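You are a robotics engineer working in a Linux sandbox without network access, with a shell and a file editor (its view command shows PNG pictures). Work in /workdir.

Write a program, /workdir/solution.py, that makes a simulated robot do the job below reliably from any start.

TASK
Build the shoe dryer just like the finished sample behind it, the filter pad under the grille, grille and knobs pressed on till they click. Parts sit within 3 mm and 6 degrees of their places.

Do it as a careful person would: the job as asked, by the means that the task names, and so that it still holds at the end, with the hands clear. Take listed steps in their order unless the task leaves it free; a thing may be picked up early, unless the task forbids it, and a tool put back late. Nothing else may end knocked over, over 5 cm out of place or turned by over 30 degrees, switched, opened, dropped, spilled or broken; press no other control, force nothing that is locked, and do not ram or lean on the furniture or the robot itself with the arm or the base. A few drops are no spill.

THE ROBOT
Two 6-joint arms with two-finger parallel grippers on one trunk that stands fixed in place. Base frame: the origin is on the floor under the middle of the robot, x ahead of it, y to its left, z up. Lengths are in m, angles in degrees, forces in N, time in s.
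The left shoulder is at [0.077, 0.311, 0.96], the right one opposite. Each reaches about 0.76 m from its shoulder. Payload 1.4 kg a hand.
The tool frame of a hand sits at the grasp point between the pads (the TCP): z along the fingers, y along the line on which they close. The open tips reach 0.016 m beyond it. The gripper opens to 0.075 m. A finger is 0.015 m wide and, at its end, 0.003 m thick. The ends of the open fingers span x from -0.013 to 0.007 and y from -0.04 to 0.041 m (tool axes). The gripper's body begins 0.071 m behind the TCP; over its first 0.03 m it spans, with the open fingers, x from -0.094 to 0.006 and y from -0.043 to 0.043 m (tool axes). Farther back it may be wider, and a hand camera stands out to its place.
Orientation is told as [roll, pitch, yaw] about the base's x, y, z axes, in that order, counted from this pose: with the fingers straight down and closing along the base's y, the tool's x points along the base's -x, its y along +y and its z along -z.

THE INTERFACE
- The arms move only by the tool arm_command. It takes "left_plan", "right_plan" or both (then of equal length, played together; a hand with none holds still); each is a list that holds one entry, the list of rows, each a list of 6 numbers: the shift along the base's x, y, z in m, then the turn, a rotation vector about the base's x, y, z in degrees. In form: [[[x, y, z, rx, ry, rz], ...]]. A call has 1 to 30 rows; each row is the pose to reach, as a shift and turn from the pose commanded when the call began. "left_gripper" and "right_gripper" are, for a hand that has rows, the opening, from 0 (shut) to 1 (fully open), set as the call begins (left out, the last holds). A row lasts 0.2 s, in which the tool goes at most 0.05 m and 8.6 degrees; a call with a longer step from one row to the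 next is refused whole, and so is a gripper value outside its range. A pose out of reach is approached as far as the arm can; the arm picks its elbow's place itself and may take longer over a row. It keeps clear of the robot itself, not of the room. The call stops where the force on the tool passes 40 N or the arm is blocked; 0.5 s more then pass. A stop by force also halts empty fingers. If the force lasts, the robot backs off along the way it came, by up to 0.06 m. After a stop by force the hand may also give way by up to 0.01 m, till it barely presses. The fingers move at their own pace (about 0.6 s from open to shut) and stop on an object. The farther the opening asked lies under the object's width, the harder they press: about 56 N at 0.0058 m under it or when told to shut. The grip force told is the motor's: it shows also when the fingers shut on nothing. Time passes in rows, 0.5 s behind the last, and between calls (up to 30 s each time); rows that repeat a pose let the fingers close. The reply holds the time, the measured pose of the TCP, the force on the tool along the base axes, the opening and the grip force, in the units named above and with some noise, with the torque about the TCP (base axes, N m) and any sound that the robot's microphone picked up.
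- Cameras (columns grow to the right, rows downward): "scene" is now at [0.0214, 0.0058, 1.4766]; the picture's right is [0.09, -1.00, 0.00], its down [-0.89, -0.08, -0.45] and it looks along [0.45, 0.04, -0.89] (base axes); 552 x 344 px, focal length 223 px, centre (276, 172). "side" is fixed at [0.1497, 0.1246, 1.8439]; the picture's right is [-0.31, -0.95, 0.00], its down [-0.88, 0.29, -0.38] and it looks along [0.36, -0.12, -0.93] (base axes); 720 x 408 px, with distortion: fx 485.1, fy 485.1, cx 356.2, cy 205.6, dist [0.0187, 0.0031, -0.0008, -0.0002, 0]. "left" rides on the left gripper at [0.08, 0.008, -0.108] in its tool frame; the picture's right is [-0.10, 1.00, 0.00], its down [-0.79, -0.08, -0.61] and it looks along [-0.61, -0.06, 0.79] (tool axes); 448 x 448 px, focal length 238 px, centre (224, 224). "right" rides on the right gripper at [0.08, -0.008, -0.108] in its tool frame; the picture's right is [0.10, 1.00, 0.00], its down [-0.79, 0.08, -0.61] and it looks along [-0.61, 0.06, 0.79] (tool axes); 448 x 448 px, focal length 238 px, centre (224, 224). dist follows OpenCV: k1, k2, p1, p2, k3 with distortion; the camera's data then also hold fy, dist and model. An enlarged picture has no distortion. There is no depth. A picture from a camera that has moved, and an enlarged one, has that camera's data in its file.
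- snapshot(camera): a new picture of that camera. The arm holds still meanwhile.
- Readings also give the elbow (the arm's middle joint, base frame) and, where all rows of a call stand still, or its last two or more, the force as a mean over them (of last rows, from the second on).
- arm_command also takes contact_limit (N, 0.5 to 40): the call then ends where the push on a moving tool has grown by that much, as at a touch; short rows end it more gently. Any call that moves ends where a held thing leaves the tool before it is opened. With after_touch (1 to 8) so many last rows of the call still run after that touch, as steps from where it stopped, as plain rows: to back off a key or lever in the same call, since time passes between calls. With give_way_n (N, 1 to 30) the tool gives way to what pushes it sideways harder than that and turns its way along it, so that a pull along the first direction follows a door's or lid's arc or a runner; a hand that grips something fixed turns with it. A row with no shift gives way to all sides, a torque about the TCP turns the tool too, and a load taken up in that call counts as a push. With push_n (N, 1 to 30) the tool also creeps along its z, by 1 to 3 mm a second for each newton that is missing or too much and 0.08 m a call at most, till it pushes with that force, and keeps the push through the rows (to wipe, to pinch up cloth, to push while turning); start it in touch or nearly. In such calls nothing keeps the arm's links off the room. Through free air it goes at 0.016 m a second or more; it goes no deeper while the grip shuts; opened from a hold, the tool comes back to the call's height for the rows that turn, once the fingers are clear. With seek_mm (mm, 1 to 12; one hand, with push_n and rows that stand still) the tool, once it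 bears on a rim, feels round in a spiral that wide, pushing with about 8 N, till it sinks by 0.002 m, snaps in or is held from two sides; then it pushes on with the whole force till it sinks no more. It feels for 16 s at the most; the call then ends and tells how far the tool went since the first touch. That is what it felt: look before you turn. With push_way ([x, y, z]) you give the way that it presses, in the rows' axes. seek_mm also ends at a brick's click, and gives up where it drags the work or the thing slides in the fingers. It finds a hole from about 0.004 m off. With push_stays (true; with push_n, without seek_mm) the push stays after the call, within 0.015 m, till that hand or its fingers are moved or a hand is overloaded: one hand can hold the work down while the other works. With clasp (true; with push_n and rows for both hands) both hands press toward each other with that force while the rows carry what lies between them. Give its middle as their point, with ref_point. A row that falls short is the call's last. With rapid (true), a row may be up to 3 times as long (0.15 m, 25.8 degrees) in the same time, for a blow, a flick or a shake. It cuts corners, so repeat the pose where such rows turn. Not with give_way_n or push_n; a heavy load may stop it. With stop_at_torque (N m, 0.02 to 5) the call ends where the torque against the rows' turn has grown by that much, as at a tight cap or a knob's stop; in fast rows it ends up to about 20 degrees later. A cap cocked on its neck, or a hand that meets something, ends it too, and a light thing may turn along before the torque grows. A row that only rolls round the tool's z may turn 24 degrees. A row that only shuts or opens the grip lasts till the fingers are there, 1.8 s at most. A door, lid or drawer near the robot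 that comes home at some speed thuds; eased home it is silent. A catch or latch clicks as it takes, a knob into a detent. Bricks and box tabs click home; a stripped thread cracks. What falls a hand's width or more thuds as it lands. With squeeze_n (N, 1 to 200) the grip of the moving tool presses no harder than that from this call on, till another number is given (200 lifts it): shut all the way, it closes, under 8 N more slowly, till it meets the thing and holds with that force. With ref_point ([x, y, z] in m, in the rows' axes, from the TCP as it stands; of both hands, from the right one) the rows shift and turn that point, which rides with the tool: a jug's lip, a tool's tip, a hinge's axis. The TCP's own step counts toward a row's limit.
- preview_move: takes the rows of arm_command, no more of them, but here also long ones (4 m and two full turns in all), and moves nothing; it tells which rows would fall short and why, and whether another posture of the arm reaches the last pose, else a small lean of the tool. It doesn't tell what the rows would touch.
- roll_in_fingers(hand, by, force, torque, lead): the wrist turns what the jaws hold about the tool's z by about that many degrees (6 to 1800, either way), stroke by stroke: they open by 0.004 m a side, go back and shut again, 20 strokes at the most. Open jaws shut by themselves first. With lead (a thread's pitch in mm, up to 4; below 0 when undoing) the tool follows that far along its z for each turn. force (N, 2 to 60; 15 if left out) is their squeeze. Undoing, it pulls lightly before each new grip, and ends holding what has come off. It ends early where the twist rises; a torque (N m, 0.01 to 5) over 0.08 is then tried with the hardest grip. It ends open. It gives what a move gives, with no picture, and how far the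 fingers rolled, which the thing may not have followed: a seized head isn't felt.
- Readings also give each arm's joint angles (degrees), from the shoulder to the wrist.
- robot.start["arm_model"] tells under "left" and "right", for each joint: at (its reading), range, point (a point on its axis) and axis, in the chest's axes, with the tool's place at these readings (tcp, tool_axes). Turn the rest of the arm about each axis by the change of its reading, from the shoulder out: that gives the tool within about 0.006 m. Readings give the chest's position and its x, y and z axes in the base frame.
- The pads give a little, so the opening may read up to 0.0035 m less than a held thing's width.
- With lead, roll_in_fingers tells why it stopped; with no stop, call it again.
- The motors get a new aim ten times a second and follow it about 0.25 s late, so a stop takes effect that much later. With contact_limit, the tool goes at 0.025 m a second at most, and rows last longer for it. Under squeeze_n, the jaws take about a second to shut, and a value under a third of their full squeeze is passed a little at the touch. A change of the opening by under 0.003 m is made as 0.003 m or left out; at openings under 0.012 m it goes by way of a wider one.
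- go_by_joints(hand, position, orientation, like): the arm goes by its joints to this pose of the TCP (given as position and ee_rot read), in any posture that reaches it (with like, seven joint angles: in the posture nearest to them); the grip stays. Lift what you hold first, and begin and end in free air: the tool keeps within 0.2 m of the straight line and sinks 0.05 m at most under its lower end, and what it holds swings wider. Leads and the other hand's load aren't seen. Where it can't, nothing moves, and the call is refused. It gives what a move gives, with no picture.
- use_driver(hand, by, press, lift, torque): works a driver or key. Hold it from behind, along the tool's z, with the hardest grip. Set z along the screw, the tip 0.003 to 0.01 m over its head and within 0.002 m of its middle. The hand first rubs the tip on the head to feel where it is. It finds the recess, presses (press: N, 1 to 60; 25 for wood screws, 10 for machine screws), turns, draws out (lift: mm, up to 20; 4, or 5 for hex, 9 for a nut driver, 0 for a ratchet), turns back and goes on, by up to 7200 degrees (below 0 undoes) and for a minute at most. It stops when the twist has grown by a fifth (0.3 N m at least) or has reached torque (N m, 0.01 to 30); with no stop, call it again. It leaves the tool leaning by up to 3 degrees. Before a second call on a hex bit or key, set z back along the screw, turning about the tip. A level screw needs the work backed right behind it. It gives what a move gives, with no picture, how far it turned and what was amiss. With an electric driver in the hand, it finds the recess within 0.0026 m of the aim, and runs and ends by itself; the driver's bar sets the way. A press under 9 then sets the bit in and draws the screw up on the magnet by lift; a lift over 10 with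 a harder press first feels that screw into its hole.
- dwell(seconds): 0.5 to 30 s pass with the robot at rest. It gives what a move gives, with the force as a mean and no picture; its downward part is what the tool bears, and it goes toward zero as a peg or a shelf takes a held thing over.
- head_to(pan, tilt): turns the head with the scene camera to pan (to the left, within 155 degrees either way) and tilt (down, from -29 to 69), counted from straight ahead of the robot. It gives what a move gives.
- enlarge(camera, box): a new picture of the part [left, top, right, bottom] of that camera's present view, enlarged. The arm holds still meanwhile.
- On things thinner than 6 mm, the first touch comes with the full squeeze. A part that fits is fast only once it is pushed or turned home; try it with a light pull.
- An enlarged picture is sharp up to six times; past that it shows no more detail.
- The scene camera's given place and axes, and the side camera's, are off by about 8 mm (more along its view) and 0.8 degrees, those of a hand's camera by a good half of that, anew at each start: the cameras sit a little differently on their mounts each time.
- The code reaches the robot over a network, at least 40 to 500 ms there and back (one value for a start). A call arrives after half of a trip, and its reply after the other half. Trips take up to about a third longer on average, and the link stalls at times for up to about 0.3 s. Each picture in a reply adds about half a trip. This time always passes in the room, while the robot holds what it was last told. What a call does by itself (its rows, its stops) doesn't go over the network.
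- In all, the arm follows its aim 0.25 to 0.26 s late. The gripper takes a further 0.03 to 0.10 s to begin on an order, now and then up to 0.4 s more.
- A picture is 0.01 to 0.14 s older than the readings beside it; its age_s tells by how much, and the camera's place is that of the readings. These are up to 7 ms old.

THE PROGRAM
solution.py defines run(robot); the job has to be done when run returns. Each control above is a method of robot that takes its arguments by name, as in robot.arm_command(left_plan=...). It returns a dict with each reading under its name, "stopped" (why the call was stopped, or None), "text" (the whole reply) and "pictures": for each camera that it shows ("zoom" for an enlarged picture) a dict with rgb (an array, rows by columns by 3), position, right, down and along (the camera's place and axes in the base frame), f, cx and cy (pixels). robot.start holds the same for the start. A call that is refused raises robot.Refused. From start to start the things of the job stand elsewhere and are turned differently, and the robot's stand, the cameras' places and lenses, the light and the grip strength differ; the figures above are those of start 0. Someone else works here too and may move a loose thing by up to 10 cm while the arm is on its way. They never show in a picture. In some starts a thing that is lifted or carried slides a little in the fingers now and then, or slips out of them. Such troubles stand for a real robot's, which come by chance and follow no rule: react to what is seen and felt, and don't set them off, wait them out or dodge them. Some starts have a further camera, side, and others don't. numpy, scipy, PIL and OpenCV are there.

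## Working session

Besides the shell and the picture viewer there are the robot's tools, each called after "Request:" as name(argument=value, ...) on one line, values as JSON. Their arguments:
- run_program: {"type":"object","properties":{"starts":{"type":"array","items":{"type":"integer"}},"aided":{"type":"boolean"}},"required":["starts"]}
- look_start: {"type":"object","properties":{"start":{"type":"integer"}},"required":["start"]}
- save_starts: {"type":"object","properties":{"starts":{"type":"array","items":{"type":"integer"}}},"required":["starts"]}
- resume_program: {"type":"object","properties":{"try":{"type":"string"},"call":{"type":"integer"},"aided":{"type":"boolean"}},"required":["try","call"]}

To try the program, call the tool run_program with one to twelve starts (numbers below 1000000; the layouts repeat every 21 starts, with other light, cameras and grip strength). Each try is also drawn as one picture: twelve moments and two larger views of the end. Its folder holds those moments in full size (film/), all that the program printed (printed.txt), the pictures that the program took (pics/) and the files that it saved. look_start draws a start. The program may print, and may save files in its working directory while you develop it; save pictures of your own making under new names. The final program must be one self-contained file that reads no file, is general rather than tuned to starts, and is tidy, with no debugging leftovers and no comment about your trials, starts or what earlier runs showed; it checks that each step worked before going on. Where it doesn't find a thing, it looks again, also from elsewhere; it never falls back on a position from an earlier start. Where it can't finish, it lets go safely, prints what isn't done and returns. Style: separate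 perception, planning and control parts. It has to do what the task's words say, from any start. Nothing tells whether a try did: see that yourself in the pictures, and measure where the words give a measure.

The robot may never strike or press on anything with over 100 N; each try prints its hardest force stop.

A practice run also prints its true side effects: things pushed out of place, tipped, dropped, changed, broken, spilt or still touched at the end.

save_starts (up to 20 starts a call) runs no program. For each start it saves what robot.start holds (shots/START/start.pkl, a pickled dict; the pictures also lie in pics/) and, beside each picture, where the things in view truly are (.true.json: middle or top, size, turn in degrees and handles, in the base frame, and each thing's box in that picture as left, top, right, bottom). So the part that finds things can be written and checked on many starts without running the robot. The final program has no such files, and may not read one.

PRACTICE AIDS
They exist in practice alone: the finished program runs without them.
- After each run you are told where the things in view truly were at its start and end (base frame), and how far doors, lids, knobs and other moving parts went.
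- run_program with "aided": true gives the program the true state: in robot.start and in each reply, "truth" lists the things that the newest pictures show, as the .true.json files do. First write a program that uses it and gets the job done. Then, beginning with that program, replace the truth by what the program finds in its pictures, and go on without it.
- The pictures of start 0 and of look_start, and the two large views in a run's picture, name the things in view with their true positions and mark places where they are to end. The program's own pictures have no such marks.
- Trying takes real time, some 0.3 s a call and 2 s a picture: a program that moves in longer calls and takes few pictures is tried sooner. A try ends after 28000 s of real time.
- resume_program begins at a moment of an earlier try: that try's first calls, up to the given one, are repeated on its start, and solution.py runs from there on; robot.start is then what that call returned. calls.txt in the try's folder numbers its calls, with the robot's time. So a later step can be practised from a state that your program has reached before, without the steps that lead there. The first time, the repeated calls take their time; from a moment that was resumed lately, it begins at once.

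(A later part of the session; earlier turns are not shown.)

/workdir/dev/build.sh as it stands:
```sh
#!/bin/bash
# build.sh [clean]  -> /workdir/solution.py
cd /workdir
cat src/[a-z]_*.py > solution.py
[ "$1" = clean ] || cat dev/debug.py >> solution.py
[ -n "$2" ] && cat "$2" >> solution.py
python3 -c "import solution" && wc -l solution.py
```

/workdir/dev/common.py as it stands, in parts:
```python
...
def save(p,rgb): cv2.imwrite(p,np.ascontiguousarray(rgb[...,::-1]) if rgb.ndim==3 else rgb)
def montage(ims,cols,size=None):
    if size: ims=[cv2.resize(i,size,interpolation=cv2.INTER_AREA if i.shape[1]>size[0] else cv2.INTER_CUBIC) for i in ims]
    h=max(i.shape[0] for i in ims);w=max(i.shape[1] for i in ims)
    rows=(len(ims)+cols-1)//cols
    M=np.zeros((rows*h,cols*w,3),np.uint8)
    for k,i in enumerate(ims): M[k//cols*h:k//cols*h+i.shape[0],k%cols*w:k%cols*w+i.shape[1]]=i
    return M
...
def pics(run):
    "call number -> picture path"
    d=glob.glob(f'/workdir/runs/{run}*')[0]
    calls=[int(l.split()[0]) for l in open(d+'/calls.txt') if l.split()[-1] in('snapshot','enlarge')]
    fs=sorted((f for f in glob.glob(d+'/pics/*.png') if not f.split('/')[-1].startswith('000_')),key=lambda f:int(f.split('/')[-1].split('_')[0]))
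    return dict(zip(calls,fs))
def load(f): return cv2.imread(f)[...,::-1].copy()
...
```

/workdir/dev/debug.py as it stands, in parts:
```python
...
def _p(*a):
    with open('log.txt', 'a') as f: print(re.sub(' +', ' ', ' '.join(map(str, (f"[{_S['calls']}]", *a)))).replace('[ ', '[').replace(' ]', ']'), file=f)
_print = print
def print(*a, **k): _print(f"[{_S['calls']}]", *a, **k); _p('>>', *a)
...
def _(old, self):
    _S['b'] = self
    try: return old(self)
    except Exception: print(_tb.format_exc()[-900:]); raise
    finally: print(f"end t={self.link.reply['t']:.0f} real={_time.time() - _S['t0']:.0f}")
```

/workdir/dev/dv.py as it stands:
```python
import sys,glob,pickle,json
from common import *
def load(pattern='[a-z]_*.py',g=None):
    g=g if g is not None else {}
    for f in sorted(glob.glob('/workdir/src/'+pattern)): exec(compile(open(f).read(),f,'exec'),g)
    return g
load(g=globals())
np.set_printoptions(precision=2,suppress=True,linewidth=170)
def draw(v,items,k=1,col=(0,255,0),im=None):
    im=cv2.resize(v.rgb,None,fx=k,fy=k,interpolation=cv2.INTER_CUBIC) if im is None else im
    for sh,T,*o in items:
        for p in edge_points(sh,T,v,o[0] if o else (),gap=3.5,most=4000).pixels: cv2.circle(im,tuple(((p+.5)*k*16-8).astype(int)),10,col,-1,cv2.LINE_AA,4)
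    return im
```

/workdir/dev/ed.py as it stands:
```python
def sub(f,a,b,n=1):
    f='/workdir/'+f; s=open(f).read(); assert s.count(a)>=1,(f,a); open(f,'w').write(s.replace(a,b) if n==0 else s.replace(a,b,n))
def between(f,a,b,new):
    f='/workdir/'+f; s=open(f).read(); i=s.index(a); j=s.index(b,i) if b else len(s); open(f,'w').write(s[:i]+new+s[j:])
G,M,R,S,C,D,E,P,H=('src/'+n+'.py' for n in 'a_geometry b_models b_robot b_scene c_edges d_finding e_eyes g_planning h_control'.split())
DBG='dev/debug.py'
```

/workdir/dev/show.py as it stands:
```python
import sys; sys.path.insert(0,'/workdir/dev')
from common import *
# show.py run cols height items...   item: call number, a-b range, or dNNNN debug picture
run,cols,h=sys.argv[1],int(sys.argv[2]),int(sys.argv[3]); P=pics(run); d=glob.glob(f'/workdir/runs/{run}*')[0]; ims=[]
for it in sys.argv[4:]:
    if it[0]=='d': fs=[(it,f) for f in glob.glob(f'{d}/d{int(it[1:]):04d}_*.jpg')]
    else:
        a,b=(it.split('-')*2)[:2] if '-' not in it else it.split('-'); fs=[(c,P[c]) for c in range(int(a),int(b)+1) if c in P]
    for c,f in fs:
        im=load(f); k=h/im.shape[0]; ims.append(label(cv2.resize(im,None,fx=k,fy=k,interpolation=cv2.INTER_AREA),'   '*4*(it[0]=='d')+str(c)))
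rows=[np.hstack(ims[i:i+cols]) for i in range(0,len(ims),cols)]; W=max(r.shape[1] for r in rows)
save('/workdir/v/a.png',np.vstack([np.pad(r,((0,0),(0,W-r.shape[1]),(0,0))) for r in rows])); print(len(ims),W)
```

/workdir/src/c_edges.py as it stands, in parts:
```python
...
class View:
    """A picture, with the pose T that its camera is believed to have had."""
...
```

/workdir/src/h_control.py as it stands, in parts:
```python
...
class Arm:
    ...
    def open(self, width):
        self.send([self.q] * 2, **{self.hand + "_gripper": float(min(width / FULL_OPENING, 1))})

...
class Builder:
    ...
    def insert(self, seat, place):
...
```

Request:
run_program(starts=[1,3,5,7], aided=true)

```text
start 1: the program crashed; ended at 16 s after 8 calls; force stops 0; side effects: none; picture: runs/018_start1/film.png
truly, at the start (base frame, m): long duct middle [0.731, -0.032, 0.807], turned 176.0 degrees; long duct middle [0.5, -0.426, 0.807], turned 123.0 degrees; short duct middle [0.516, 0.075, 0.787], turned 144.0 degrees; short duct middle [0.575, -0.4, 0.787], turned -18.0 degrees; shoe nozzle middle [0.4, -0.144, 0.763], turned 53.0 degrees; shoe nozzle middle [0.628, 0.01, 0.763], turned 89.0 degrees; mitten nozzle middle [0.532, 0.223, 0.769], turned 91.0 degrees; mitten nozzle middle [0.512, -0.517, 0.769], turned 162.0 degrees; filter pad middle [0.499, -0.353, 0.749], turned -103.0 degrees; cedar block middle [0.441, -0.204, 0.762], turned -100.0 degrees; filter grille middle [0.424, -0.032, 0.746], turned -158.0 degrees; heat knob middle [0.47, 0.166, 0.749], turned -86.0 degrees; timer knob middle [0.428, -0.33, 0.749], turned 34.0 degrees; dryer base middle [0.57, -0.17, 0.771], turned -90.0 degrees; folded football shirt middle [0.525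, 0.707, 0.791], turned -90.0 degrees; folded football shirt middle [0.52, 0.708, 0.771], turned -89.0 degrees
truly, at the end (base frame, m): long duct middle [0.731, -0.032, 0.807], turned 176.0 degrees; long duct middle [0.5, -0.426, 0.807], turned 123.0 degrees; short duct middle [0.516, 0.075, 0.787], turned 144.0 degrees; short duct middle [0.575, -0.4, 0.787], turned -18.0 degrees; shoe nozzle middle [0.4, -0.144, 0.763], turned 53.0 degrees; shoe nozzle middle [0.628, 0.01, 0.763], turned 89.0 degrees; mitten nozzle middle [0.532, 0.223, 0.769], turned 91.0 degrees; mitten nozzle middle [0.512, -0.517, 0.769], turned 162.0 degrees; filter pad middle [0.499, -0.353, 0.749], turned -103.0 degrees; cedar block middle [0.441, -0.204, 0.762], turned -100.0 degrees; filter grille middle [0.424, -0.032, 0.746], turned -158.0 degrees; heat knob middle [0.47, 0.166, 0.749], turned -86.0 degrees; timer knob middle [0.428, -0.33, 0.749], turned 34.0 degrees
                           ~~~~~^^^^^^^^^^^^^^^^^^^^^^^^^^^^^^^^^^^^^^^^^^^^^^^^^^^^^^^^^^^^^^^^^^^^^^^^^^^^^^^^^^^^^^^^^^^^^^^^^^^^^^^^^^^^^^^
  File "solution.py", line 2138, in print
    def print(*a, **k): _print(f"[{_S['calls']}]", *a, **k); _p('>>', *a)
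                                                             ~~^^^^^^^^^^
  File "solution.py", line 2136, in _p
    with open('log.txt', 'a') as f: print(re.sub(' +', ' ', ' '.join(map(str, (f"[{_S['calls']}]", *a)))).replace('[ ', '[').replace(' ]', ']'), file=f)
                                    ~~~~~^^^^^^^^^^^^^^^^^^^^^^^^^^^^^^^^^^^^^^^^^^^^^^^^^^^^^^^^^^^^^^^^^^^^^^^^^^^^^^^^^^^^^^^^^^^^^^^^^^^^^^^^^^^^^^^
  File "solution.py", line 2138, in print
    def print(*a, **k): _print(f"[{_S['calls']}]", *a, **k); _p('>>', *a)
                                                             ~~^^^^^^^^^^
  File "solution.py", line 2136, in _p
    with open('log.txt', 'a') as f: print(re.sub(' +', ' ', ' '.join(map(str, (f"[{_S['calls']}]", *a)))).replace('[ ', '[').replace(' ]', ']'), file=f)
                                    ~~~~~^^^^^^^^^^^^^^^^^^^^^^^^^^^^^^^^^^^^^^^^^^^^^^^^^^^^^^^^^^^^^^^^^^^^^^^^^^^^^^^^^^^^^^^^^^^^^^^^^^^^^^^^^^^^^^^
  File "solution.py", line 2138, in print
    def print(*a, **k): _print(f"[{_S['calls']}]", *a, **k); _p('>>', *a)
                                                             ~~^^^^^^^^^^
  File "solution.py", line 2136, in _p
    with open('log.txt', 'a') as f: print(re.sub(' +', ' ', ' '.join(map(str, (f"[{_S['calls']}]", *a)))).replace('[ ', '[').replace(' ]', ']'), file=f)
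                                    ~~~~~^^^^^^^^^^^^^^^^^^^^^^^^^^^^^^^^^^^^^^^^^^^^^^^^^^^^^^^^^^^^^^^^^^^^^^^^^^^^^^^^^^^^^^^^^^^^^^^^^^^^^^^^^^^^^^^
  File "solution.py", line 2138, in print
    def print(*a, **k): _print(f"[{_S['calls']}]", *a, **k); _p('>>', *a)
                                                             ~~^^^^^^^^^^
  File "solution.py", line 2136, in _p
    with open('log.txt', 'a') as f: print(re.sub(' +', ' ', ' '.join(map(str, (f"[{_S['calls']}]", *a)))).replace('[ ', '[').replace(' ]', ']'), file=f)
                                          ~~~~~~^^^^^^^^^^^^^^^^^^^^^^^^^^^^^^^^^^^^^^^^^^^^^^^^^^^^^^^^^
    return _compile(pattern, flags).sub(repl, string, count)
           ~~~~~~~~^^^^^^^^^^^^^^^^
RecursionError: maximum recursion depth exceeded

start 3: the program crashed; ended at 18 s after 8 calls; force stops 0; side effects: none; picture: runs/018_start3/film.png
truly, at the start (base frame, m): long duct middle [0.352, 0.632, 0.807], turned -75.0 degrees; long duct middle [0.431, 0.295, 0.807], turned 52.0 degrees; short duct middle [0.307, 0.584, 0.787], turned -113.0 degrees; short duct middle [0.579, 0.231, 0.787], turned -157.0 degrees; shoe nozzle middle [0.603, 0.516, 0.763], turned -144.0 degrees; shoe nozzle middle [0.189, 0.635, 0.763], turned -51.0 degrees; mitten nozzle middle [0.528, 0.506, 0.769], turned 113.0 degrees; mitten nozzle middle [0.655, 0.237, 0.769], turned -39.0 degrees; filter pad middle [0.485, 0.238, 0.749], turned 161.0 degrees; cedar block middle [0.75, 0.187, 0.762], turned -84.0 degrees; filter grille middle [0.33, 0.353, 0.746], turned -175.0 degrees; heat knob middle [0.129, 0.666, 0.749], turned -23.0 degrees; timer knob middle [0.555, 0.044, 0.749], turned 83.0 degrees; dryer base middle [0.417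, 0.46, 0.771], turned -45.0 degrees
truly, at the end (base frame, m): long duct middle [0.352, 0.632, 0.807], turned -75.0 degrees; long duct middle [0.431, 0.295, 0.807], turned 52.0 degrees; short duct middle [0.307, 0.584, 0.787], turned -113.0 degrees; short duct middle [0.579, 0.231, 0.787], turned -157.0 degrees; shoe nozzle middle [0.603, 0.516, 0.763], turned -144.0 degrees; shoe nozzle middle [0.189, 0.635, 0.763], turned -51.0 degrees; mitten nozzle middle [0.528, 0.506, 0.769], turned 113.0 degrees; mitten nozzle middle [0.655, 0.237, 0.769], turned -39.0 degrees; filter pad middle [0.485, 0.238, 0.749], turned 161.0 degrees; cedar block middle [0.75, 0.187, 0.762], turned -84.0 degrees; filter grille middle [0.33, 0.353, 0.746], turned -175.0 degrees; heat knob middle [0.129, 0.666, 0.749], turned -23.0 degrees; timer knob middle [0.555, 0.044, 0.749], turned 83.0 degrees
                           ~~~~~^^^^^^^^^^^^^^^^^^^^^^^^^^^^^^^^^^^^^^^^^^^^^^^^^^^^^^^^^^^^^^^^^^^^^^^^^^^^^^^^^^^^^^^^^^^^^^^^^^^^^^^^^^^^^^^
  File "solution.py", line 2138, in print
    def print(*a, **k): _print(f"[{_S['calls']}]", *a, **k); _p('>>', *a)
                                                             ~~^^^^^^^^^^
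  File "solution.py", line 2136, in _p
    with open('log.txt', 'a') as f: print(re.sub(' +', ' ', ' '.join(map(str, (f"[{_S['calls']}]", *a)))).replace('[ ', '[').replace(' ]', ']'), file=f)
                                    ~~~~~^^^^^^^^^^^^^^^^^^^^^^^^^^^^^^^^^^^^^^^^^^^^^^^^^^^^^^^^^^^^^^^^^^^^^^^^^^^^^^^^^^^^^^^^^^^^^^^^^^^^^^^^^^^^^^^
  File "solution.py", line 2138, in print
    def print(*a, **k): _print(f"[{_S['calls']}]", *a, **k); _p('>>', *a)
                                                             ~~^^^^^^^^^^
  File "solution.py", line 2136, in _p
    with open('log.txt', 'a') as f: print(re.sub(' +', ' ', ' '.join(map(str, (f"[{_S['calls']}]", *a)))).replace('[ ', '[').replace(' ]', ']'), file=f)
                                    ~~~~~^^^^^^^^^^^^^^^^^^^^^^^^^^^^^^^^^^^^^^^^^^^^^^^^^^^^^^^^^^^^^^^^^^^^^^^^^^^^^^^^^^^^^^^^^^^^^^^^^^^^^^^^^^^^^^^
  File "solution.py", line 2138, in print
    def print(*a, **k): _print(f"[{_S['calls']}]", *a, **k); _p('>>', *a)
                                                             ~~^^^^^^^^^^
  File "solution.py", line 2136, in _p
    with open('log.txt', 'a') as f: print(re.sub(' +', ' ', ' '.join(map(str, (f"[{_S['calls']}]", *a)))).replace('[ ', '[').replace(' ]', ']'), file=f)
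                                    ~~~~~^^^^^^^^^^^^^^^^^^^^^^^^^^^^^^^^^^^^^^^^^^^^^^^^^^^^^^^^^^^^^^^^^^^^^^^^^^^^^^^^^^^^^^^^^^^^^^^^^^^^^^^^^^^^^^^
  File "solution.py", line 2138, in print
    def print(*a, **k): _print(f"[{_S['calls']}]", *a, **k); _p('>>', *a)
                                                             ~~^^^^^^^^^^
  File "solution.py", line 2136, in _p
    with open('log.txt', 'a') as f: print(re.sub(' +', ' ', ' '.join(map(str, (f"[{_S['calls']}]", *a)))).replace('[ ', '[').replace(' ]', ']'), file=f)
                                          ~~~~~~^^^^^^^^^^^^^^^^^^^^^^^^^^^^^^^^^^^^^^^^^^^^^^^^^^^^^^^^^
    return _compile(pattern, flags).sub(repl, string, count)
           ~~~~~~~~^^^^^^^^^^^^^^^^
RecursionError: maximum recursion depth exceeded

start 5: the program crashed; ended at 14 s after 8 calls; force stops 0; side effects: none; picture: runs/018_start5/film.png
truly, at the start (base frame, m): long duct middle [0.705, 0.023, 0.807], turned -23.0 degrees; long duct middle [0.589, -0.271, 0.807], turned 8.0 degrees; short duct middle [0.581, 0.153, 0.787], turned -2.0 degrees; short duct middle [0.361, -0.432, 0.787], turned -110.0 degrees; shoe nozzle middle [0.419, -0.137, 0.763], turned 161.0 degrees; shoe nozzle middle [0.57, 0.336, 0.763], turned -40.0 degrees; mitten nozzle middle [0.623, 0.228, 0.769], turned 160.0 degrees; mitten nozzle middle [0.431, -0.469, 0.769], turned -160.0 degrees; filter pad middle [0.483, -0.297, 0.749], turned 39.0 degrees; cedar block middle [0.372, -0.325, 0.762], turned -143.0 degrees; filter grille middle [0.409, -0.016, 0.746], turned 6.0 degrees; heat knob middle [0.482, 0.232, 0.749], turned -113.0 degrees; timer knob middle [0.484, -0.366, 0.749], turned 54.0 degrees; dryer base middle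 [0.57, -0.07, 0.771], turned -90.0 degrees
truly, at the end (base frame, m): long duct middle [0.705, 0.023, 0.807], turned -23.0 degrees; long duct middle [0.589, -0.271, 0.807], turned 8.0 degrees; short duct middle [0.581, 0.153, 0.787], turned -2.0 degrees; short duct middle [0.361, -0.432, 0.787], turned -110.0 degrees; shoe nozzle middle [0.419, -0.137, 0.763], turned 161.0 degrees; shoe nozzle middle [0.57, 0.336, 0.763], turned -40.0 degrees; mitten nozzle middle [0.623, 0.228, 0.769], turned 160.0 degrees; mitten nozzle middle [0.431, -0.469, 0.769], turned -160.0 degrees; filter pad middle [0.483, -0.297, 0.749], turned 39.0 degrees; cedar block middle [0.372, -0.325, 0.762], turned -143.0 degrees; filter grille middle [0.409, -0.016, 0.746], turned 6.0 degrees; heat knob middle [0.482, 0.232, 0.749], turned -113.0 degrees; timer knob middle [0.484, -0.366, 0.749], turned 54.0 degrees
                           ~~~~~^^^^^^^^^^^^^^^^^^^^^^^^^^^^^^^^^^^^^^^^^^^^^^^^^^^^^^^^^^^^^^^^^^^^^^^^^^^^^^^^^^^^^^^^^^^^^^^^^^^^^^^^^^^^^^^
  File "solution.py", line 2138, in print
    def print(*a, **k): _print(f"[{_S['calls']}]", *a, **k); _p('>>', *a)
                                                             ~~^^^^^^^^^^
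  File "solution.py", line 2136, in _p
    with open('log.txt', 'a') as f: print(re.sub(' +', ' ', ' '.join(map(str, (f"[{_S['calls']}]", *a)))).replace('[ ', '[').replace(' ]', ']'), file=f)
                                    ~~~~~^^^^^^^^^^^^^^^^^^^^^^^^^^^^^^^^^^^^^^^^^^^^^^^^^^^^^^^^^^^^^^^^^^^^^^^^^^^^^^^^^^^^^^^^^^^^^^^^^^^^^^^^^^^^^^^
  File "solution.py", line 2138, in print
    def print(*a, **k): _print(f"[{_S['calls']}]", *a, **k); _p('>>', *a)
                                                             ~~^^^^^^^^^^
  File "solution.py", line 2136, in _p
    with open('log.txt', 'a') as f: print(re.sub(' +', ' ', ' '.join(map(str, (f"[{_S['calls']}]", *a)))).replace('[ ', '[').replace(' ]', ']'), file=f)
                                    ~~~~~^^^^^^^^^^^^^^^^^^^^^^^^^^^^^^^^^^^^^^^^^^^^^^^^^^^^^^^^^^^^^^^^^^^^^^^^^^^^^^^^^^^^^^^^^^^^^^^^^^^^^^^^^^^^^^^
  File "solution.py", line 2138, in print
    def print(*a, **k): _print(f"[{_S['calls']}]", *a, **k); _p('>>', *a)
                                                             ~~^^^^^^^^^^
  File "solution.py", line 2136, in _p
    with open('log.txt', 'a') as f: print(re.sub(' +', ' ', ' '.join(map(str, (f"[{_S['calls']}]", *a)))).replace('[ ', '[').replace(' ]', ']'), file=f)
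                                    ~~~~~^^^^^^^^^^^^^^^^^^^^^^^^^^^^^^^^^^^^^^^^^^^^^^^^^^^^^^^^^^^^^^^^^^^^^^^^^^^^^^^^^^^^^^^^^^^^^^^^^^^^^^^^^^^^^^^
  File "solution.py", line 2138, in print
    def print(*a, **k): _print(f"[{_S['calls']}]", *a, **k); _p('>>', *a)
                                                             ~~^^^^^^^^^^
  File "solution.py", line 2136, in _p
    with open('log.txt', 'a') as f: print(re.sub(' +', ' ', ' '.join(map(str, (f"[{_S['calls']}]", *a)))).replace('[ ', '[').replace(' ]', ']'), file=f)
                                          ~~~~~~^^^^^^^^^^^^^^^^^^^^^^^^^^^^^^^^^^^^^^^^^^^^^^^^^^^^^^^^^
    return _compile(pattern, flags).sub(repl, string, count)
           ~~~~~~~~^^^^^^^^^^^^^^^^
RecursionError: maximum recursion depth exceeded

start 7: the program crashed; ended at 11 s after 8 calls; force stops 0; side effects: none; picture: runs/018_start7/film.png
truly, at the start (base frame, m): long duct middle [0.678, 0.13, 0.807], turned 3.0 degrees; long duct middle [0.476, -0.239, 0.807], turned -57.0 degrees; short duct middle [0.5, -0.039, 0.787], turned -170.0 degrees; short duct middle [0.476, -0.587, 0.787], turned 136.0 degrees; shoe nozzle middle [0.646, -0.448, 0.763], turned -75.0 degrees; shoe nozzle middle [0.533, 0.125, 0.763], turned 63.0 degrees; mitten nozzle middle [0.409, -0.186, 0.769], turned -127.0 degrees; mitten nozzle middle [0.557, -0.465, 0.769], turned 88.0 degrees; filter pad middle [0.57, -0.395, 0.749], turned -121.0 degrees; cedar block middle [0.484, -0.31, 0.762], turned -50.0 degrees; filter grille middle [0.459, -0.118, 0.746], turned -1.0 degrees; heat knob middle [0.57, 0.061, 0.749], turned -97.0 degrees; timer knob middle [0.477, -0.518, 0.749], turned 89.0 degrees; dryer base middle [0.62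, -0.12, 0.771], turned -90.0 degrees
truly, at the end (base frame, m): long duct middle [0.678, 0.13, 0.807], turned 3.0 degrees; long duct middle [0.476, -0.239, 0.807], turned -57.0 degrees; short duct middle [0.5, -0.039, 0.787], turned -170.0 degrees; short duct middle [0.476, -0.587, 0.787], turned 136.0 degrees; shoe nozzle middle [0.646, -0.448, 0.763], turned -75.0 degrees; shoe nozzle middle [0.533, 0.125, 0.763], turned 63.0 degrees; mitten nozzle middle [0.409, -0.186, 0.769], turned -127.0 degrees; mitten nozzle middle [0.557, -0.465, 0.769], turned 88.0 degrees; filter pad middle [0.57, -0.395, 0.749], turned -121.0 degrees; cedar block middle [0.484, -0.31, 0.762], turned -50.0 degrees; filter grille middle [0.459, -0.118, 0.746], turned -1.0 degrees; heat knob middle [0.57, 0.061, 0.749], turned -97.0 degrees; timer knob middle [0.477, -0.518, 0.749], turned 89.0 degrees
                           ~~~~~^^^^^^^^^^^^^^^^^^^^^^^^^^^^^^^^^^^^^^^^^^^^^^^^^^^^^^^^^^^^^^^^^^^^^^^^^^^^^^^^^^^^^^^^^^^^^^^^^^^^^^^^^^^^^^^
  File "solution.py", line 2138, in print
    def print(*a, **k): _print(f"[{_S['calls']}]", *a, **k); _p('>>', *a)
                                                             ~~^^^^^^^^^^
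  File "solution.py", line 2136, in _p
    with open('log.txt', 'a') as f: print(re.sub(' +', ' ', ' '.join(map(str, (f"[{_S['calls']}]", *a)))).replace('[ ', '[').replace(' ]', ']'), file=f)
                                    ~~~~~^^^^^^^^^^^^^^^^^^^^^^^^^^^^^^^^^^^^^^^^^^^^^^^^^^^^^^^^^^^^^^^^^^^^^^^^^^^^^^^^^^^^^^^^^^^^^^^^^^^^^^^^^^^^^^^
  File "solution.py", line 2138, in print
    def print(*a, **k): _print(f"[{_S['calls']}]", *a, **k); _p('>>', *a)
                                                             ~~^^^^^^^^^^
  File "solution.py", line 2136, in _p
    with open('log.txt', 'a') as f: print(re.sub(' +', ' ', ' '.join(map(str, (f"[{_S['calls']}]", *a)))).replace('[ ', '[').replace(' ]', ']'), file=f)
                                    ~~~~~^^^^^^^^^^^^^^^^^^^^^^^^^^^^^^^^^^^^^^^^^^^^^^^^^^^^^^^^^^^^^^^^^^^^^^^^^^^^^^^^^^^^^^^^^^^^^^^^^^^^^^^^^^^^^^^
  File "solution.py", line 2138, in print
    def print(*a, **k): _print(f"[{_S['calls']}]", *a, **k); _p('>>', *a)
                                                             ~~^^^^^^^^^^
  File "solution.py", line 2136, in _p
    with open('log.txt', 'a') as f: print(re.sub(' +', ' ', ' '.join(map(str, (f"[{_S['calls']}]", *a)))).replace('[ ', '[').replace(' ]', ']'), file=f)
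                                    ~~~~~^^^^^^^^^^^^^^^^^^^^^^^^^^^^^^^^^^^^^^^^^^^^^^^^^^^^^^^^^^^^^^^^^^^^^^^^^^^^^^^^^^^^^^^^^^^^^^^^^^^^^^^^^^^^^^^
  File "solution.py", line 2138, in print
    def print(*a, **k): _print(f"[{_S['calls']}]", *a, **k); _p('>>', *a)
                                                             ~~^^^^^^^^^^
  File "solution.py", line 2136, in _p
    with open('log.txt', 'a') as f: print(re.sub(' +', ' ', ' '.join(map(str, (f"[{_S['calls']}]", *a)))).replace('[ ', '[').replace(' ]', ']'), file=f)
                                          ~~~~~~^^^^^^^^^^^^^^^^^^^^^^^^^^^^^^^^^^^^^^^^^^^^^^^^^^^^^^^^^
    return _compile(pattern, flags).sub(repl, string, count)
           ~~~~~~~~^^^^^^^^^^^^^^^^
RecursionError: maximum recursion depth exceeded
```

```bash
cd /workdir/dev && python3 - <<'E'
from ed import *
sub(DBG,"as f: print(re.sub","as f: _print(re.sub")
sub(DBG,"except Exception: print(_tb.format_exc()[-900:]); raise","except Setback: raise\n    except Exception: _p(_tb.format_exc()); print('CRASH', _tb.format_exc()[-500:])")
E
cd /workdir && dev/build.sh && rm -rf runs/018_* && (cd /tmp && python3 -c "
import sys; sys.path.insert(0,'/workdir'); import solution as s; s.print('a'); print(open('log.txt').read())")
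```

```text
2249 solution.py
[0] a
[0] >> a
```

Request:
run_program(starts=[5], aided=true)

```text
start 5: the program ran to its end; ended at 1326 s after 752 calls; force stops 0; side effects: none; picture: runs/019_start5/film.png
truly, at the start (base frame, m): long duct middle [0.705, 0.023, 0.807], turned -23.0 degrees; long duct middle [0.589, -0.271, 0.807], turned 8.0 degrees; short duct middle [0.581, 0.153, 0.787], turned -2.0 degrees; short duct middle [0.361, -0.432, 0.787], turned -110.0 degrees; shoe nozzle middle [0.419, -0.137, 0.763], turned 161.0 degrees; shoe nozzle middle [0.57, 0.336, 0.763], turned -40.0 degrees; mitten nozzle middle [0.623, 0.228, 0.769], turned 160.0 degrees; mitten nozzle middle [0.431, -0.469, 0.769], turned -160.0 degrees; filter pad middle [0.483, -0.297, 0.749], turned 39.0 degrees; cedar block middle [0.372, -0.325, 0.762], turned -143.0 degrees; filter grille middle [0.409, -0.016, 0.746], turned 6.0 degrees; heat knob middle [0.482, 0.232, 0.749], turned -113.0 degrees; timer knob middle [0.484, -0.366, 0.749], turned 54.0 degrees; dryer base middle [0.57, -0.07, 0.771], turned -90.0 degrees
truly, at the end (base frame, m): long duct middle [0.6, -0.039, 0.837], turned -90.0 degrees; long duct middle [0.6, 0.023, 0.837], turned 90.0 degrees; short duct middle [0.6, -0.163, 0.817], turned -90.0 degrees; short duct middle [0.6, -0.101, 0.817], turned -90.0 degrees; shoe nozzle middle [0.589, -0.039, 0.913], turned -92.0 degrees; shoe nozzle middle [0.589, 0.023, 0.913], turned -91.0 degrees; mitten nozzle middle [0.601, -0.163, 0.879], turned 90.0 degrees; mitten nozzle middle [0.6, -0.101, 0.879], turned -90.0 degrees; filter pad middle [0.538, 0.0, 0.779], turned 90.0 degrees; cedar block middle [0.538, -0.07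, 0.792], turned -90.0 degrees; filter grille middle [0.538, 0.0, 0.796], turned -89.0 degrees; heat knob middle [0.538, -0.118, 0.8], turned -81.0 degrees; timer knob middle [0.538, -0.168, 0.8], turned 26.0 degrees
[695] Setback: the shoe nozzle isn't where it was.
[752] end t=1323 real=947
[752] The shoe dryer is built.
```

```bash
cd /workdir && grep -v -E "look 0.[89]|hold 0.[89]" runs/019_start5/log.txt | cut -c1-150 | sed 's/dhold False//' | head -120
```

```text
[8] base [556.1 -73.3 778.7] -89.3337284538748 [('heat ', 48, 1), ('timer', 98, 1), ('cedar', 0, 1), ('short', 31, 1), ('short', 93, 1), ('mitte', 31,
[17] search: missing 13 found 13 still []
[17] true base? [569.7 -69.8 790.] [0.3 -0.2 -0. -0. 0. 0.]
[32] calib left 7 res [0.7 0.9 0.6 0.1 0.1 0.1] [0.6 0.2 -0.1 4.5 -0. -0.5 0.3 -0.3 -0.1 -3.7 -7.5 -8.1 0.1 -0.1 0.3 -3.8 -4.4 12.1 0.3 -0.3 -0.1] [10
[48] calib right 7 res [0.7 0.4 0.3 0.1 0.1 0.1] [-0.5 -0.2 0.3 -3.1 2.9 -0.7 1. 0. 0.2 -24.7 -9. -6.8 -0.3 -0.1 -0.2 0.2 1.6 10.2 -0.4 -0.1 -0.1] [10
[49] == filter pad right seat cost 1.8 w 60 tilt 30>30 from [473. -302.2 728.7] to [523.6 -3.7 758.7] t=153 real=109
[52] look 0.73 moved [-2.8 -1.4 -0. 0.1 0.3 -0.2] e[-1.6 -2.3 0.] t0 tool err 
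[56] look 0.74 moved [0.2 -2.1 -0.3 0.4 0.8 -0.2] e[-1.3 -4.4 -0.2] t0 tool err [-0.2 -1. -1.6 0.3 1. -0.1]
[59] hold 0.32/0.52/0.72/0.72 [-1.9 0.7 -1.7 0. 0.5 -0.3] w 0.0597
[63] seat 0.66/0.66 [-2.2 -4.1 37.9 -0.1 -0.1 -0.6] dhold [0.4 -0. -0.2 -0.1] e[0.1 -0. 0.9] t2
[70] seat 0.72/0.73 [-0.9 0.3 24.8 -0.1 -0.6 0.3] dhold [0.4 -0.2 -0.3 -0.6] e[-0.6 0.3 0.9] t2
[77] seat 0.73/0.73 [-0.7 1.7 24.2 -0.1 0. 0.1] dhold [0.1 -0.1 -0.1 0.1] e[-0.3 -0.2 1.2] t1
[85] seat 0.70/0.70 [0. 0.4 25.8 0.1 -0.1 0.] dhold [-0. 0.1 0.2 -0.2] e[0.3 0.4 0.8] t1
[86] lower 25.8 20:9.6/4N True [-0.7 -0.1]
[89] seat 0.85 [0.1 0.1 15.6 0.1 -3. 0.] dhold [0.6 -0. 0.3 -2.9] e[-0.1 0.1 0.7] t1
[94] left 0.70/0.80 [1.2 0.2 -0.2 -0.9 -3.2 -1.3]  e[1. 0.3 -0.2] t0
[102] == filter grille left seat cost 2.1 w 44 tilt 30>30 from [395.2 -21.3 728.7] to [523.6 -3.7 778.7] t=233 real=170
[105] look 0.74 moved [1.2 1.2 0.1 -0.2 1.7 -0.2] e[2.2 1.1 0.] t0 tool err 
[124] seat 0.74/0.74 [-2.6 2.6 33.7 2.3 -0.6 0.4] dhold [0.2 -0. 1. 2.] e[0.6 0.4 -0.4] t1
[132] seat 0.76 [0.9 0.7 5.2 0.1 0.2 -0.8] dhold [0.2 -0.3 -0.2 0.2] e[0.2 -0.3 -0.9] t2
[138] seat 0.75 [0. 0.6 6. -0.2 0.3 0.1] dhold [-0.1 -0.1 0. -0.1] e[-0.6 -0.4 -1.1] t2
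[145] !! ['heard: snap'] None
[146] lower 6.0 14:5.0/5N 26:6.6/8N 38:8.2/9N 50:9.7/12N 62:10.9/15N 74:12.2/18N 86:13.3/21N 18:7.8/1N True [-1.3 -1.9]
[151] left 0.82 [-0.3 0.7 0.9 0. 0.2 0.5]  e[0. 0.7 0.8] t0
[159] == heat knob left seat cost 1.9 w 28 tilt 40>40 from [465.4 227.4 728.7] to [525. -121.7 779.7] t=334 real=246
[163] look 0.60 moved [-1.7 -0.3 0. 0. 0.2 0.1] e[-0.8 -0.6 0.] t0 tool err 
[166] look 0.53 moved [0.4 -0.1 -0.7 -0. 0. -0.] e[-0.5 -0.7 -0.7] t0 tool err [-0.4 -0.1 -1.6 -0.1 0.2 0.1]
[169] hold 0.60/0.61 [-1.1 2. 1. 0. -0.2 -0.] w 0.0266
[173] seat 0.53/0.65 [1.6 4.7 42.9 0.6 -0.2 -0.1] dhold [0. 0.1 -1.1 0.6] e[0.9 -0.4 -0.1] t1
[181] seat 0.66/0.67 [0.3 -0.6 12.9 -0.2 -0.3 -0.1] dhold [-0.1 0. 0. -0.3] e[0.5 -0.5 -0.1] t0
[188] !! ['heard: snap'] None
[189] lower 12.9 23:12.6/4N 35:13.9/7N 47:14.9/10N 59:16.0/13N 71:17.0/14N 83:18.2/19N 95:20.3/22N 27:14.4/4N True [0.2 -1.2]
[194] left 0.64/0.62 [-0.3 0. 0.8 -0.8 -0.2 -0.3]  e[-0. 0.2 0.8] t0
[202] == timer knob right seat cost 1.5 w 28 tilt 15>15 from [473.6 -370.9 728.7] to [525.5 -171.6 779.7] t=408 real=306
[215] seat 0.81 [0.7 -0.5 42.9 0.3 -0.2 -0.1] dhold [0. -0. -0.6 -0.1] e[1. 0.4 -0.1] t1
[220] seat 0.82 [-0.3 1.2 15.9 0.3 -0. -0.1] dhold [0.1 0. -0.1 0.1] e[0. 0.1 -0.1] t0
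[227] seat 0.83 [0.2 0.6 15. 0.1 -0.1 0.1] dhold [0. -0. -0. -0.1] e[0.4 -0.4 -0.] t0
[231] !! ['heard: snap'] None
[232] lower 15.0 27:14.4/4N 39:14.8/10N 51:15.1/12N 63:16.4/17N 25:15.3/2N True [0.5 -1.8]
[237] left 0.85 [0. 0. 0.3 -0.2 0.4 0.]  e[0.4 0.1 0.3] t0
[244] == cedar block right seat cost 1.2 w 16 tilt 25>25 from [361. -331.5 728.7] to [524.4 -73.7 758.7] t=475 real=358
[250] look 0.79 moved [-0. -0.9 0.6 -0. 0.1 -0.2] e[-1.1 -3.3 1.2] t0 tool err [0.8 -1.7 1. 0.2 0.2 -0.3]
[253] hold 0.73/0.76 [-0.4 0.5 -0.3 -0.2 -1.3 0.1] w 0.0152
[257] seat 0.84 [-6.1 1.8 52. -0.5 0.2 0.1] dhold [0.7 0.1 -2.5 0.1] e[-0.7 0. 1.5] t1
[265] seat 0.90 [1.8 -0.9 24.6 -0.2 1.1 0.1] dhold [-0.6 0. 1.6 1.3] e[0.5 0.1 0.1] t1
[273] seat 0.89 [-0.1 -1.6 21.8 -0.1 0.3 -0.3] dhold [-0.1 0. 0.2 0.1] e[0.3 0.5 0.3] t1
[280] seat 0.90 [-0. 0.8 24.6 -0.1 -0. -0.3] dhold [0.1 0. -0.1 0.1] e[0.3 -0.2 0.1] t1
[282] lower 24.6 37:24.5/4N 34:24.5/2N True [0.6 -0.5]
[285] seat 0.81 [-1.2 0.3 1.1 -0.1 0.3 -0.3] dhold [0.9 -0.1 -1.2 0.4] e[-0.8 0.3 0.6] t1
[290] left 0.93 [0.3 0.3 0.7 -0.2 -0.7 -0.2]  e[0.4 0.4 1.2] t0
[297] == short duct right seat cost 1.6 w 32 tilt 30>30 from [352.1 -438.3 728.7] to [586.6 -103.9 758.7] t=558 real=420
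[310] seat 0.89 [-7.6 0.3 47.9 -0.5 0.5 -0.1] dhold [0.1 0. -1. 0.] e[1. -0.2 -0.1] t0
[319] seat 0.86 [0.2 0.3 24.5 0.2 0.2 0.1] dhold [0.1 0. -0.1 -0.1] e[0.6 0.1 0.5] t1
[321] lower 24.5 34:24.0/5N 31:23.9/3N True [-0.8 0.1]
[324] seat 0.86 [-0.3 -0.1 0.4 0.2 0.3 -0.] dhold [0.1 -0.1 -0. 0.3] e[0.1 -0.3 0.4] t1
[329] left 0.90 [-0.1 -0.1 0. -0.1 0.3 0.6]  e[0.3 0. 0.] t0
[336] == short duct left table cost 2.1 w 24 tilt 20>20 from [564.8 150.3 728.7] to [394.2 84.8 728.7] t=622 real=466
[358] == short duct right seat cost 1.1 w 32 tilt 30>30 from [397.1 91.4 728.8] to [587.4 -165.9 758.7] t=666 real=496
[372] seat 0.90 [-2.8 3.3 53.1 -0.1 -0.1 0.2] dhold [0. -0. -0.6 -0.1] e[0.4 0.5 0.1] t1
[380] seat 0.87 [0.7 -2. 23.9 0. 0.1 -0.1] dhold [0. -0. -0. 0.1] e[1. -0. -0.1] t1
[386] seat 0.85 [0.5 -0.9 24.4 0.1 0.1 -0.2] dhold [0.1 0. -0.1 -0.1] e[0.8 0. 0.4] t1
[388] lower 24.4 36:24.6/4N 33:24.4/3N True [-0.3 0.5]
[391] seat 0.86 [-0.4 -0. 0.4 0.1 0.3 -0.1] dhold [0.2 -0. -0.1 0.4] e[0.1 -0.1 0.4] t1
[396] left 0.90 [0.2 0. 0. -0.2 0.4 -0.1]  e[0.7 0.2 0.] t0
[403] == mitten nozzle right seat cost 1.3 w 42 tilt 40>40 from [421.6 -474.5 728.7] to [586.6 -103.9 838.7] t=737 real=550
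[409] look 0.63 moved [-0.5 -1.5 0.1 -0.1 -0. -0.4] e[1.2 -2.5 1.3] t0 tool err [-0.4 0. 0.4 0.1 -0.1 -0.5]
[412] hold 0.74/0.71 [-0.3 0.5 0.2 0.3 -0.6 0.1] w 0.0407
[416] seat 0.90 [-1.5 -5.4 43.8 -0.1 0.5 -0.7] dhold [-0. 0. 0.7 0.2] e[0.9 -0.1 -0.2] t1
[424] seat 0.87 [-1. 2.4 18.8 -0.3 1. 0.4] dhold [-0. -0. -0.1 0.4] e[0.9 -0.5 -0.3] t0
[432] seat 0.89 [-0.9 0.4 17.1 0.1 -1.1 0.2] dhold [0. 0. 0. -0.1] e[1.5 0.4 0.1] t1
[434] lower 17.1 24:16.6/3N 21:16.5/3N True [3. -0.]
[437] seat 0.87 [1.7 0.2 1.3 0.1 -3. 0.4] dhold [0.1 -0. -0.2 -0.3] e[0.6 0.1 0.3] t2
[442] left 0.91 [1.3 -0.1 -0.1 0.5 -0. -0.2]  e[0.9 0.8 -0.1] t0
[449] == mitten nozzle left table cost 2.4 w 22 tilt 25>25 from [606. 225.6 728.7] to [413.3 165.1 728.7] t=811 real=598
[458] hold 0.79 [-0. 2.1 0.4 -0.4 -1.7 0.3] w 0.0213
[471] == mitten nozzle right seat cost 1.4 w 42 tilt 35>35 from [415.7 168.1 728.7] to [587.4 -165.9 838.7] t=851 real=621
[485] seat 0.87 [0.1 3.5 46.8 0.2 -0.4 0.4] dhold [0.1 0. -0.5 0.1] e[0.7 -0.5 -0.2] t0
[493] seat 0.89 [0.9 -0. 18.3 0.1 0.6 -0.1] dhold [0. -0. -0. -0.] e[0.9 0.2 0.2] t1
[502] seat 0.89 [0.7 -1.6 18.4 -0.1 0. -0.2] dhold [-0. -0. 0. 0.] e[1.4 -0.2 0.3] t0
[506] seat 0.90 [-0.7 -1.6 18. -0.1 -0.8 -0.1] dhold [0. 0. 0. -0.] e[1.2 -0.2 -0.] t0
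[511] seat 0.90 [-0.4 -0.7 16.5 -0.2 0.2 -0.2] dhold [-0. 0. 0.1 0.1] e[1.1 -0.3 -0.4] t1
[513] lower 16.5 26:16.8/5N 23:16.6/2N True [1.1 0.5]
[516] seat 0.90 [1.2 0. 0.2 0.1 -0.9 -0.] dhold [-0.1 0. 0. -0.1] e[0.7 0.4 0.3] t0
[521] left 0.94 [0.9 0. 0.2 0.1 -0.3 -0.4]  e[0.3 0.2 0.2] t0
[528] == long duct right table cost 2.3 w 24 tilt 25>25 from [577.2 -273.7 728.7] to [394.2 84.8 728.7] t=941 real=684
[552] == long duct left seat cost 1.3 w 32 tilt 40>40 from [395.1 87. 728.7] to [585.2 20.1 758.7] t=992 real=717
[565] seat 0.77 [-5.2 -5.3 48.8 -0.1 0.9 0.] dhold [-0.2 -0.1 -3.2 0.4] e[0.9 -0.2 -0.2] t0
[570] seat 0.76 [0.3 0.6 23.7 0.1 -0.6 -0.5] dhold [-0.1 -0. -0.1 -0.8] e[0.9 -0.5 0.7] t1
[573] lower 23.7 27:7.9/9N 39:25.7/2N 26:24.4/-1N True [2.1 -0.8]
[576] seat 0.79 [0.1 -0.1 1. 0.2 0.5 -0.7] dhold [0.3 -0.2 -0.7 2.3] e[0.9 -0.3 0.] t0
[581] left 0.88 [-0.3 -0.2 0.5 0.1 0.3 -1.2]  e[0.2 -0.3 0.5] t0
[588] == long duct left table cost 3.6 w 24 tilt 55>55 from [689.4 21.6 728.7] to [413.3 165.1 728.7] t=1050 real=763
[611] == long duct right seat cost 1.6 w 32 tilt 45>45 from [414.1 166.1 728.7] to [585.9 -41.9 758.7] t=1094 real=789
[625] seat 0.80 [-5.6 0.4 50.7 -0.4 0.2 -0.1] dhold [0.2 -0. -0.4 -0.2] e[0.9 -0.1 -0.3] t0
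[633] seat 0.76 [-0.2 -0.7 23.2 0.1 0. -0.1] dhold [-0. -0.1 0. -0.4] e[1. 0.3 0.2] t0
[636] lower 23.2 30:6.2/9N 42:24.7/6N 29:24.2/0N True [2. 0.8]
[639] seat 0.79 [0.4 0. 0.3 -0.1 0.6 -0.3] dhold [0.3 -0.1 -0.9 2.] e[0.2 0.1 0.3] t1
[644] left 0.91 [-0.5 0. 0.3 -0. 0.5 -0.2]  e[0.3 0.1 0.3] t0
[651] == shoe nozzle left seat cost 1.4 w 34 tilt 45>45 from [558.2 341.4 728.8] to [585.2 20.1 878.7] t=1158 real=833
[657] look 0.68 moved [1. 2.5 -0.5 0.1 -0. 0.2] e[2. 3.6 -0.5] t0 tool err [1.4 2.4 0.2 0.1 -0.2 0.2]
[660] hold 0.59/0.65 [0.4 1.9 -0.1 -0.1 -0. -0.] w 0.0331
[664] seat 0.55/0.55 [-3.3 -0.7 44.5 0.1 0.3 0.] dhold [0.1 0. -0.4 0.1] e[0.6 3.2 0.4] t0
[670] seat 0.62/0.62 [-0.8 -1.7 17.8 -0.1 -0.1 0.5] dhold [-0.1 0.1 0.1 -0.1] e[-0.6 0.1 0.7] t0
[674] seat 0.60/0.60 [0.4 -0.4 19.7 0.1 0.2 0.1] dhold [0. 0. 0. -0.] e[-0.1 0.4 0.5] t0
[676] lower 19.7 25:18.9/2N 21:19.0/-0N True [1.9 0.2]
[679] seat 0.59/0.59 [1.5 -0.1 1.4 0. -1.9 0.] dhold [-0. -0. 0. 0.] e[-0.2 -0.6 0.1] t1
[684] left 0.89 [0.3 0.1 0.7 0.1 0.8 -1.]  e[0.4 -0. 0.7] t0
[691] == shoe nozzle left seat cost 1.7 w 34 tilt 55>55 from [402.5 -152.4 728.8] to [585.9 -41.9 878.7] t=1217 real=879
[695] look 0.38 moved [4.8 15.1 0.7 -0.1 0. 3.1] e[4.5 14.9 0.6] t0 tool err 
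[695] >> Setback: the shoe nozzle isn't where it was.
[705] == shoe nozzle left seat cost 2.5 w 34 tilt 50>50 from [402.5 -152.4 728.8] to [585.9 -41.9 878.7] t=1244 real=892
[709] look 0.40 moved [4.6 15.2 0.7 -0.1 -0. 3.] e[4.2 15. 0.6] t0 tool err 
[713] look 0.44 moved [-1. -2.1 -0.3 0.8 -0.2 -0.1] e[-1.1 -2.7 -0.3] t0 tool err [-0.4 -1.9 -0.2 0.7 -0.2 -0.2]
[716] hold 0.66/0.66 [-5.7 2.1 4. -0.3 0.9 -0.2] w 0.0331
[720] seat 0.72/0.72 [-3.3 1.2 42.1 0.3 -0.4 0.2] dhold [0.2 0. -0.4 -0.5] e[1.1 3.2 -0.1] t1
[728] seat 0.59/0.74 [-0.1 -3. 20.3 -0. 0.8 0.1] dhold [-0.7 -0.1 0.3 1.2] e[0.6 0.9 0.3] t1
[735] seat 0.59/0.59 [0.5 0.1 19.6 -0.2 -0.4 -0.2] dhold [0.3 0. -0.1 -0.5] e[1.5 -0.1 0.4] t2
[737] lower 19.6 25:18.9/2N 21:19.1/0N True [2.6 -0.]
[740] seat 0.67/0.68 [2. -0.4 1.2 -1. -3.1 -0.1] dhold [0.3 0. -0.1 -0.6] e[1.5 0.1 -0.1] t3
[745] left 0.93 [0.3 0.1 1. 0.1 0.4 -1.6]  e[0.1 0.6 0.9] t0
```

```bash
cd /workdir && python3 dev/show.py 019 4 320 d163 d166 d169 d409 d657 d660 d695 d713 d56 d59 d716 d253
```

```text
12 1474
```

View /workdir/v/a.png

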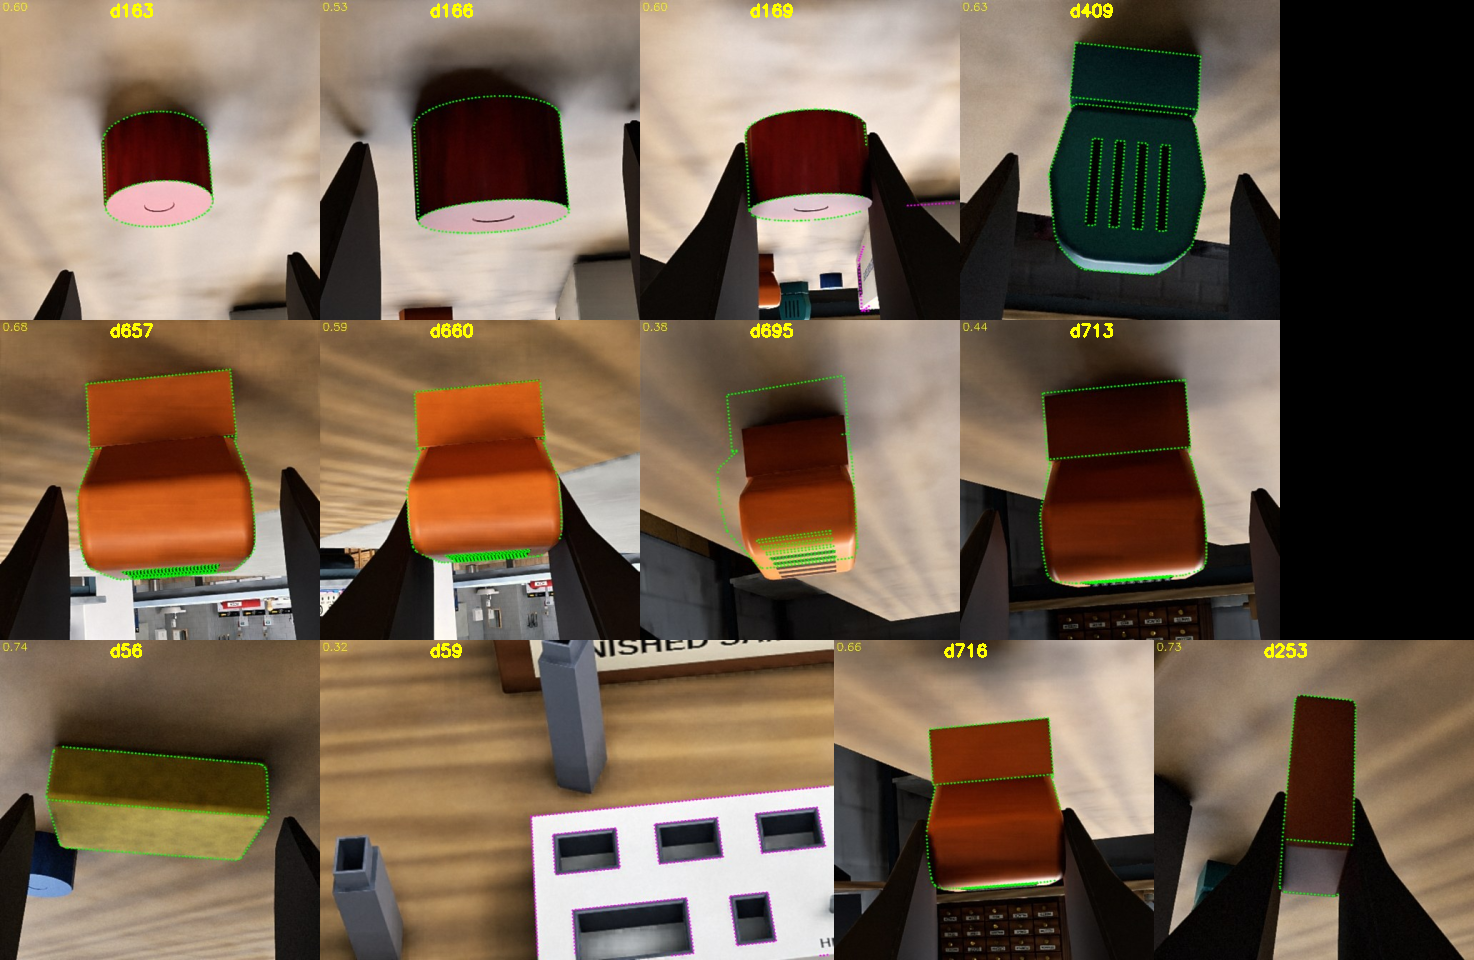

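```bash
cd /workdir/dev && cat > rec.py <<'E'
from dv import *
import common,time
KINDS={k.name:k for k in list(globals().values()) if isinstance(k,Kind)}
def rec(f):
    r=pickle.load(open(f,'rb')); r['kind']=KINDS[r['kind']]; r['name']=f.split('/')[-2][:3]+'_'+f.split('/')[-2].split('start')[1]+':'+f[-8:-4]
    r['views']=[View(cv2.imdecode(a,1),b,c,d) for a,b,c,d in r['views']]; r['others']=[(eval(s),X) for s,X in r['others']]; return r
def recs(run): return sorted(glob.glob(f'/workdir/runs/{run}*/r*.pkl'))
E
cat > t20.py <<'E'
from rec import *
ims=[]
for n in (163,169,173,409,412,416):
    r=rec(f'/workdir/runs/019_start5/r{n:04d}.pkl'); v=r['views'][0]; o=r['others']
    im=np.clip((v.rgb/255.)**.55*255,0,255).astype(np.uint8)
    ims.append(draw(v,[(s,X,[t for t in o[:3] if t[0] is not s]) for s,X in o[:2]],im=im))
P=pics('019'); ims+=[(255*(common.load(P[c])/255.)**.55).astype(np.uint8) for c in list(P)[14:40:12]]
save('/workdir/v/a.png',montage(ims,4,(380,380)))
E
python3 t20.py
```

```text
(no output)
```

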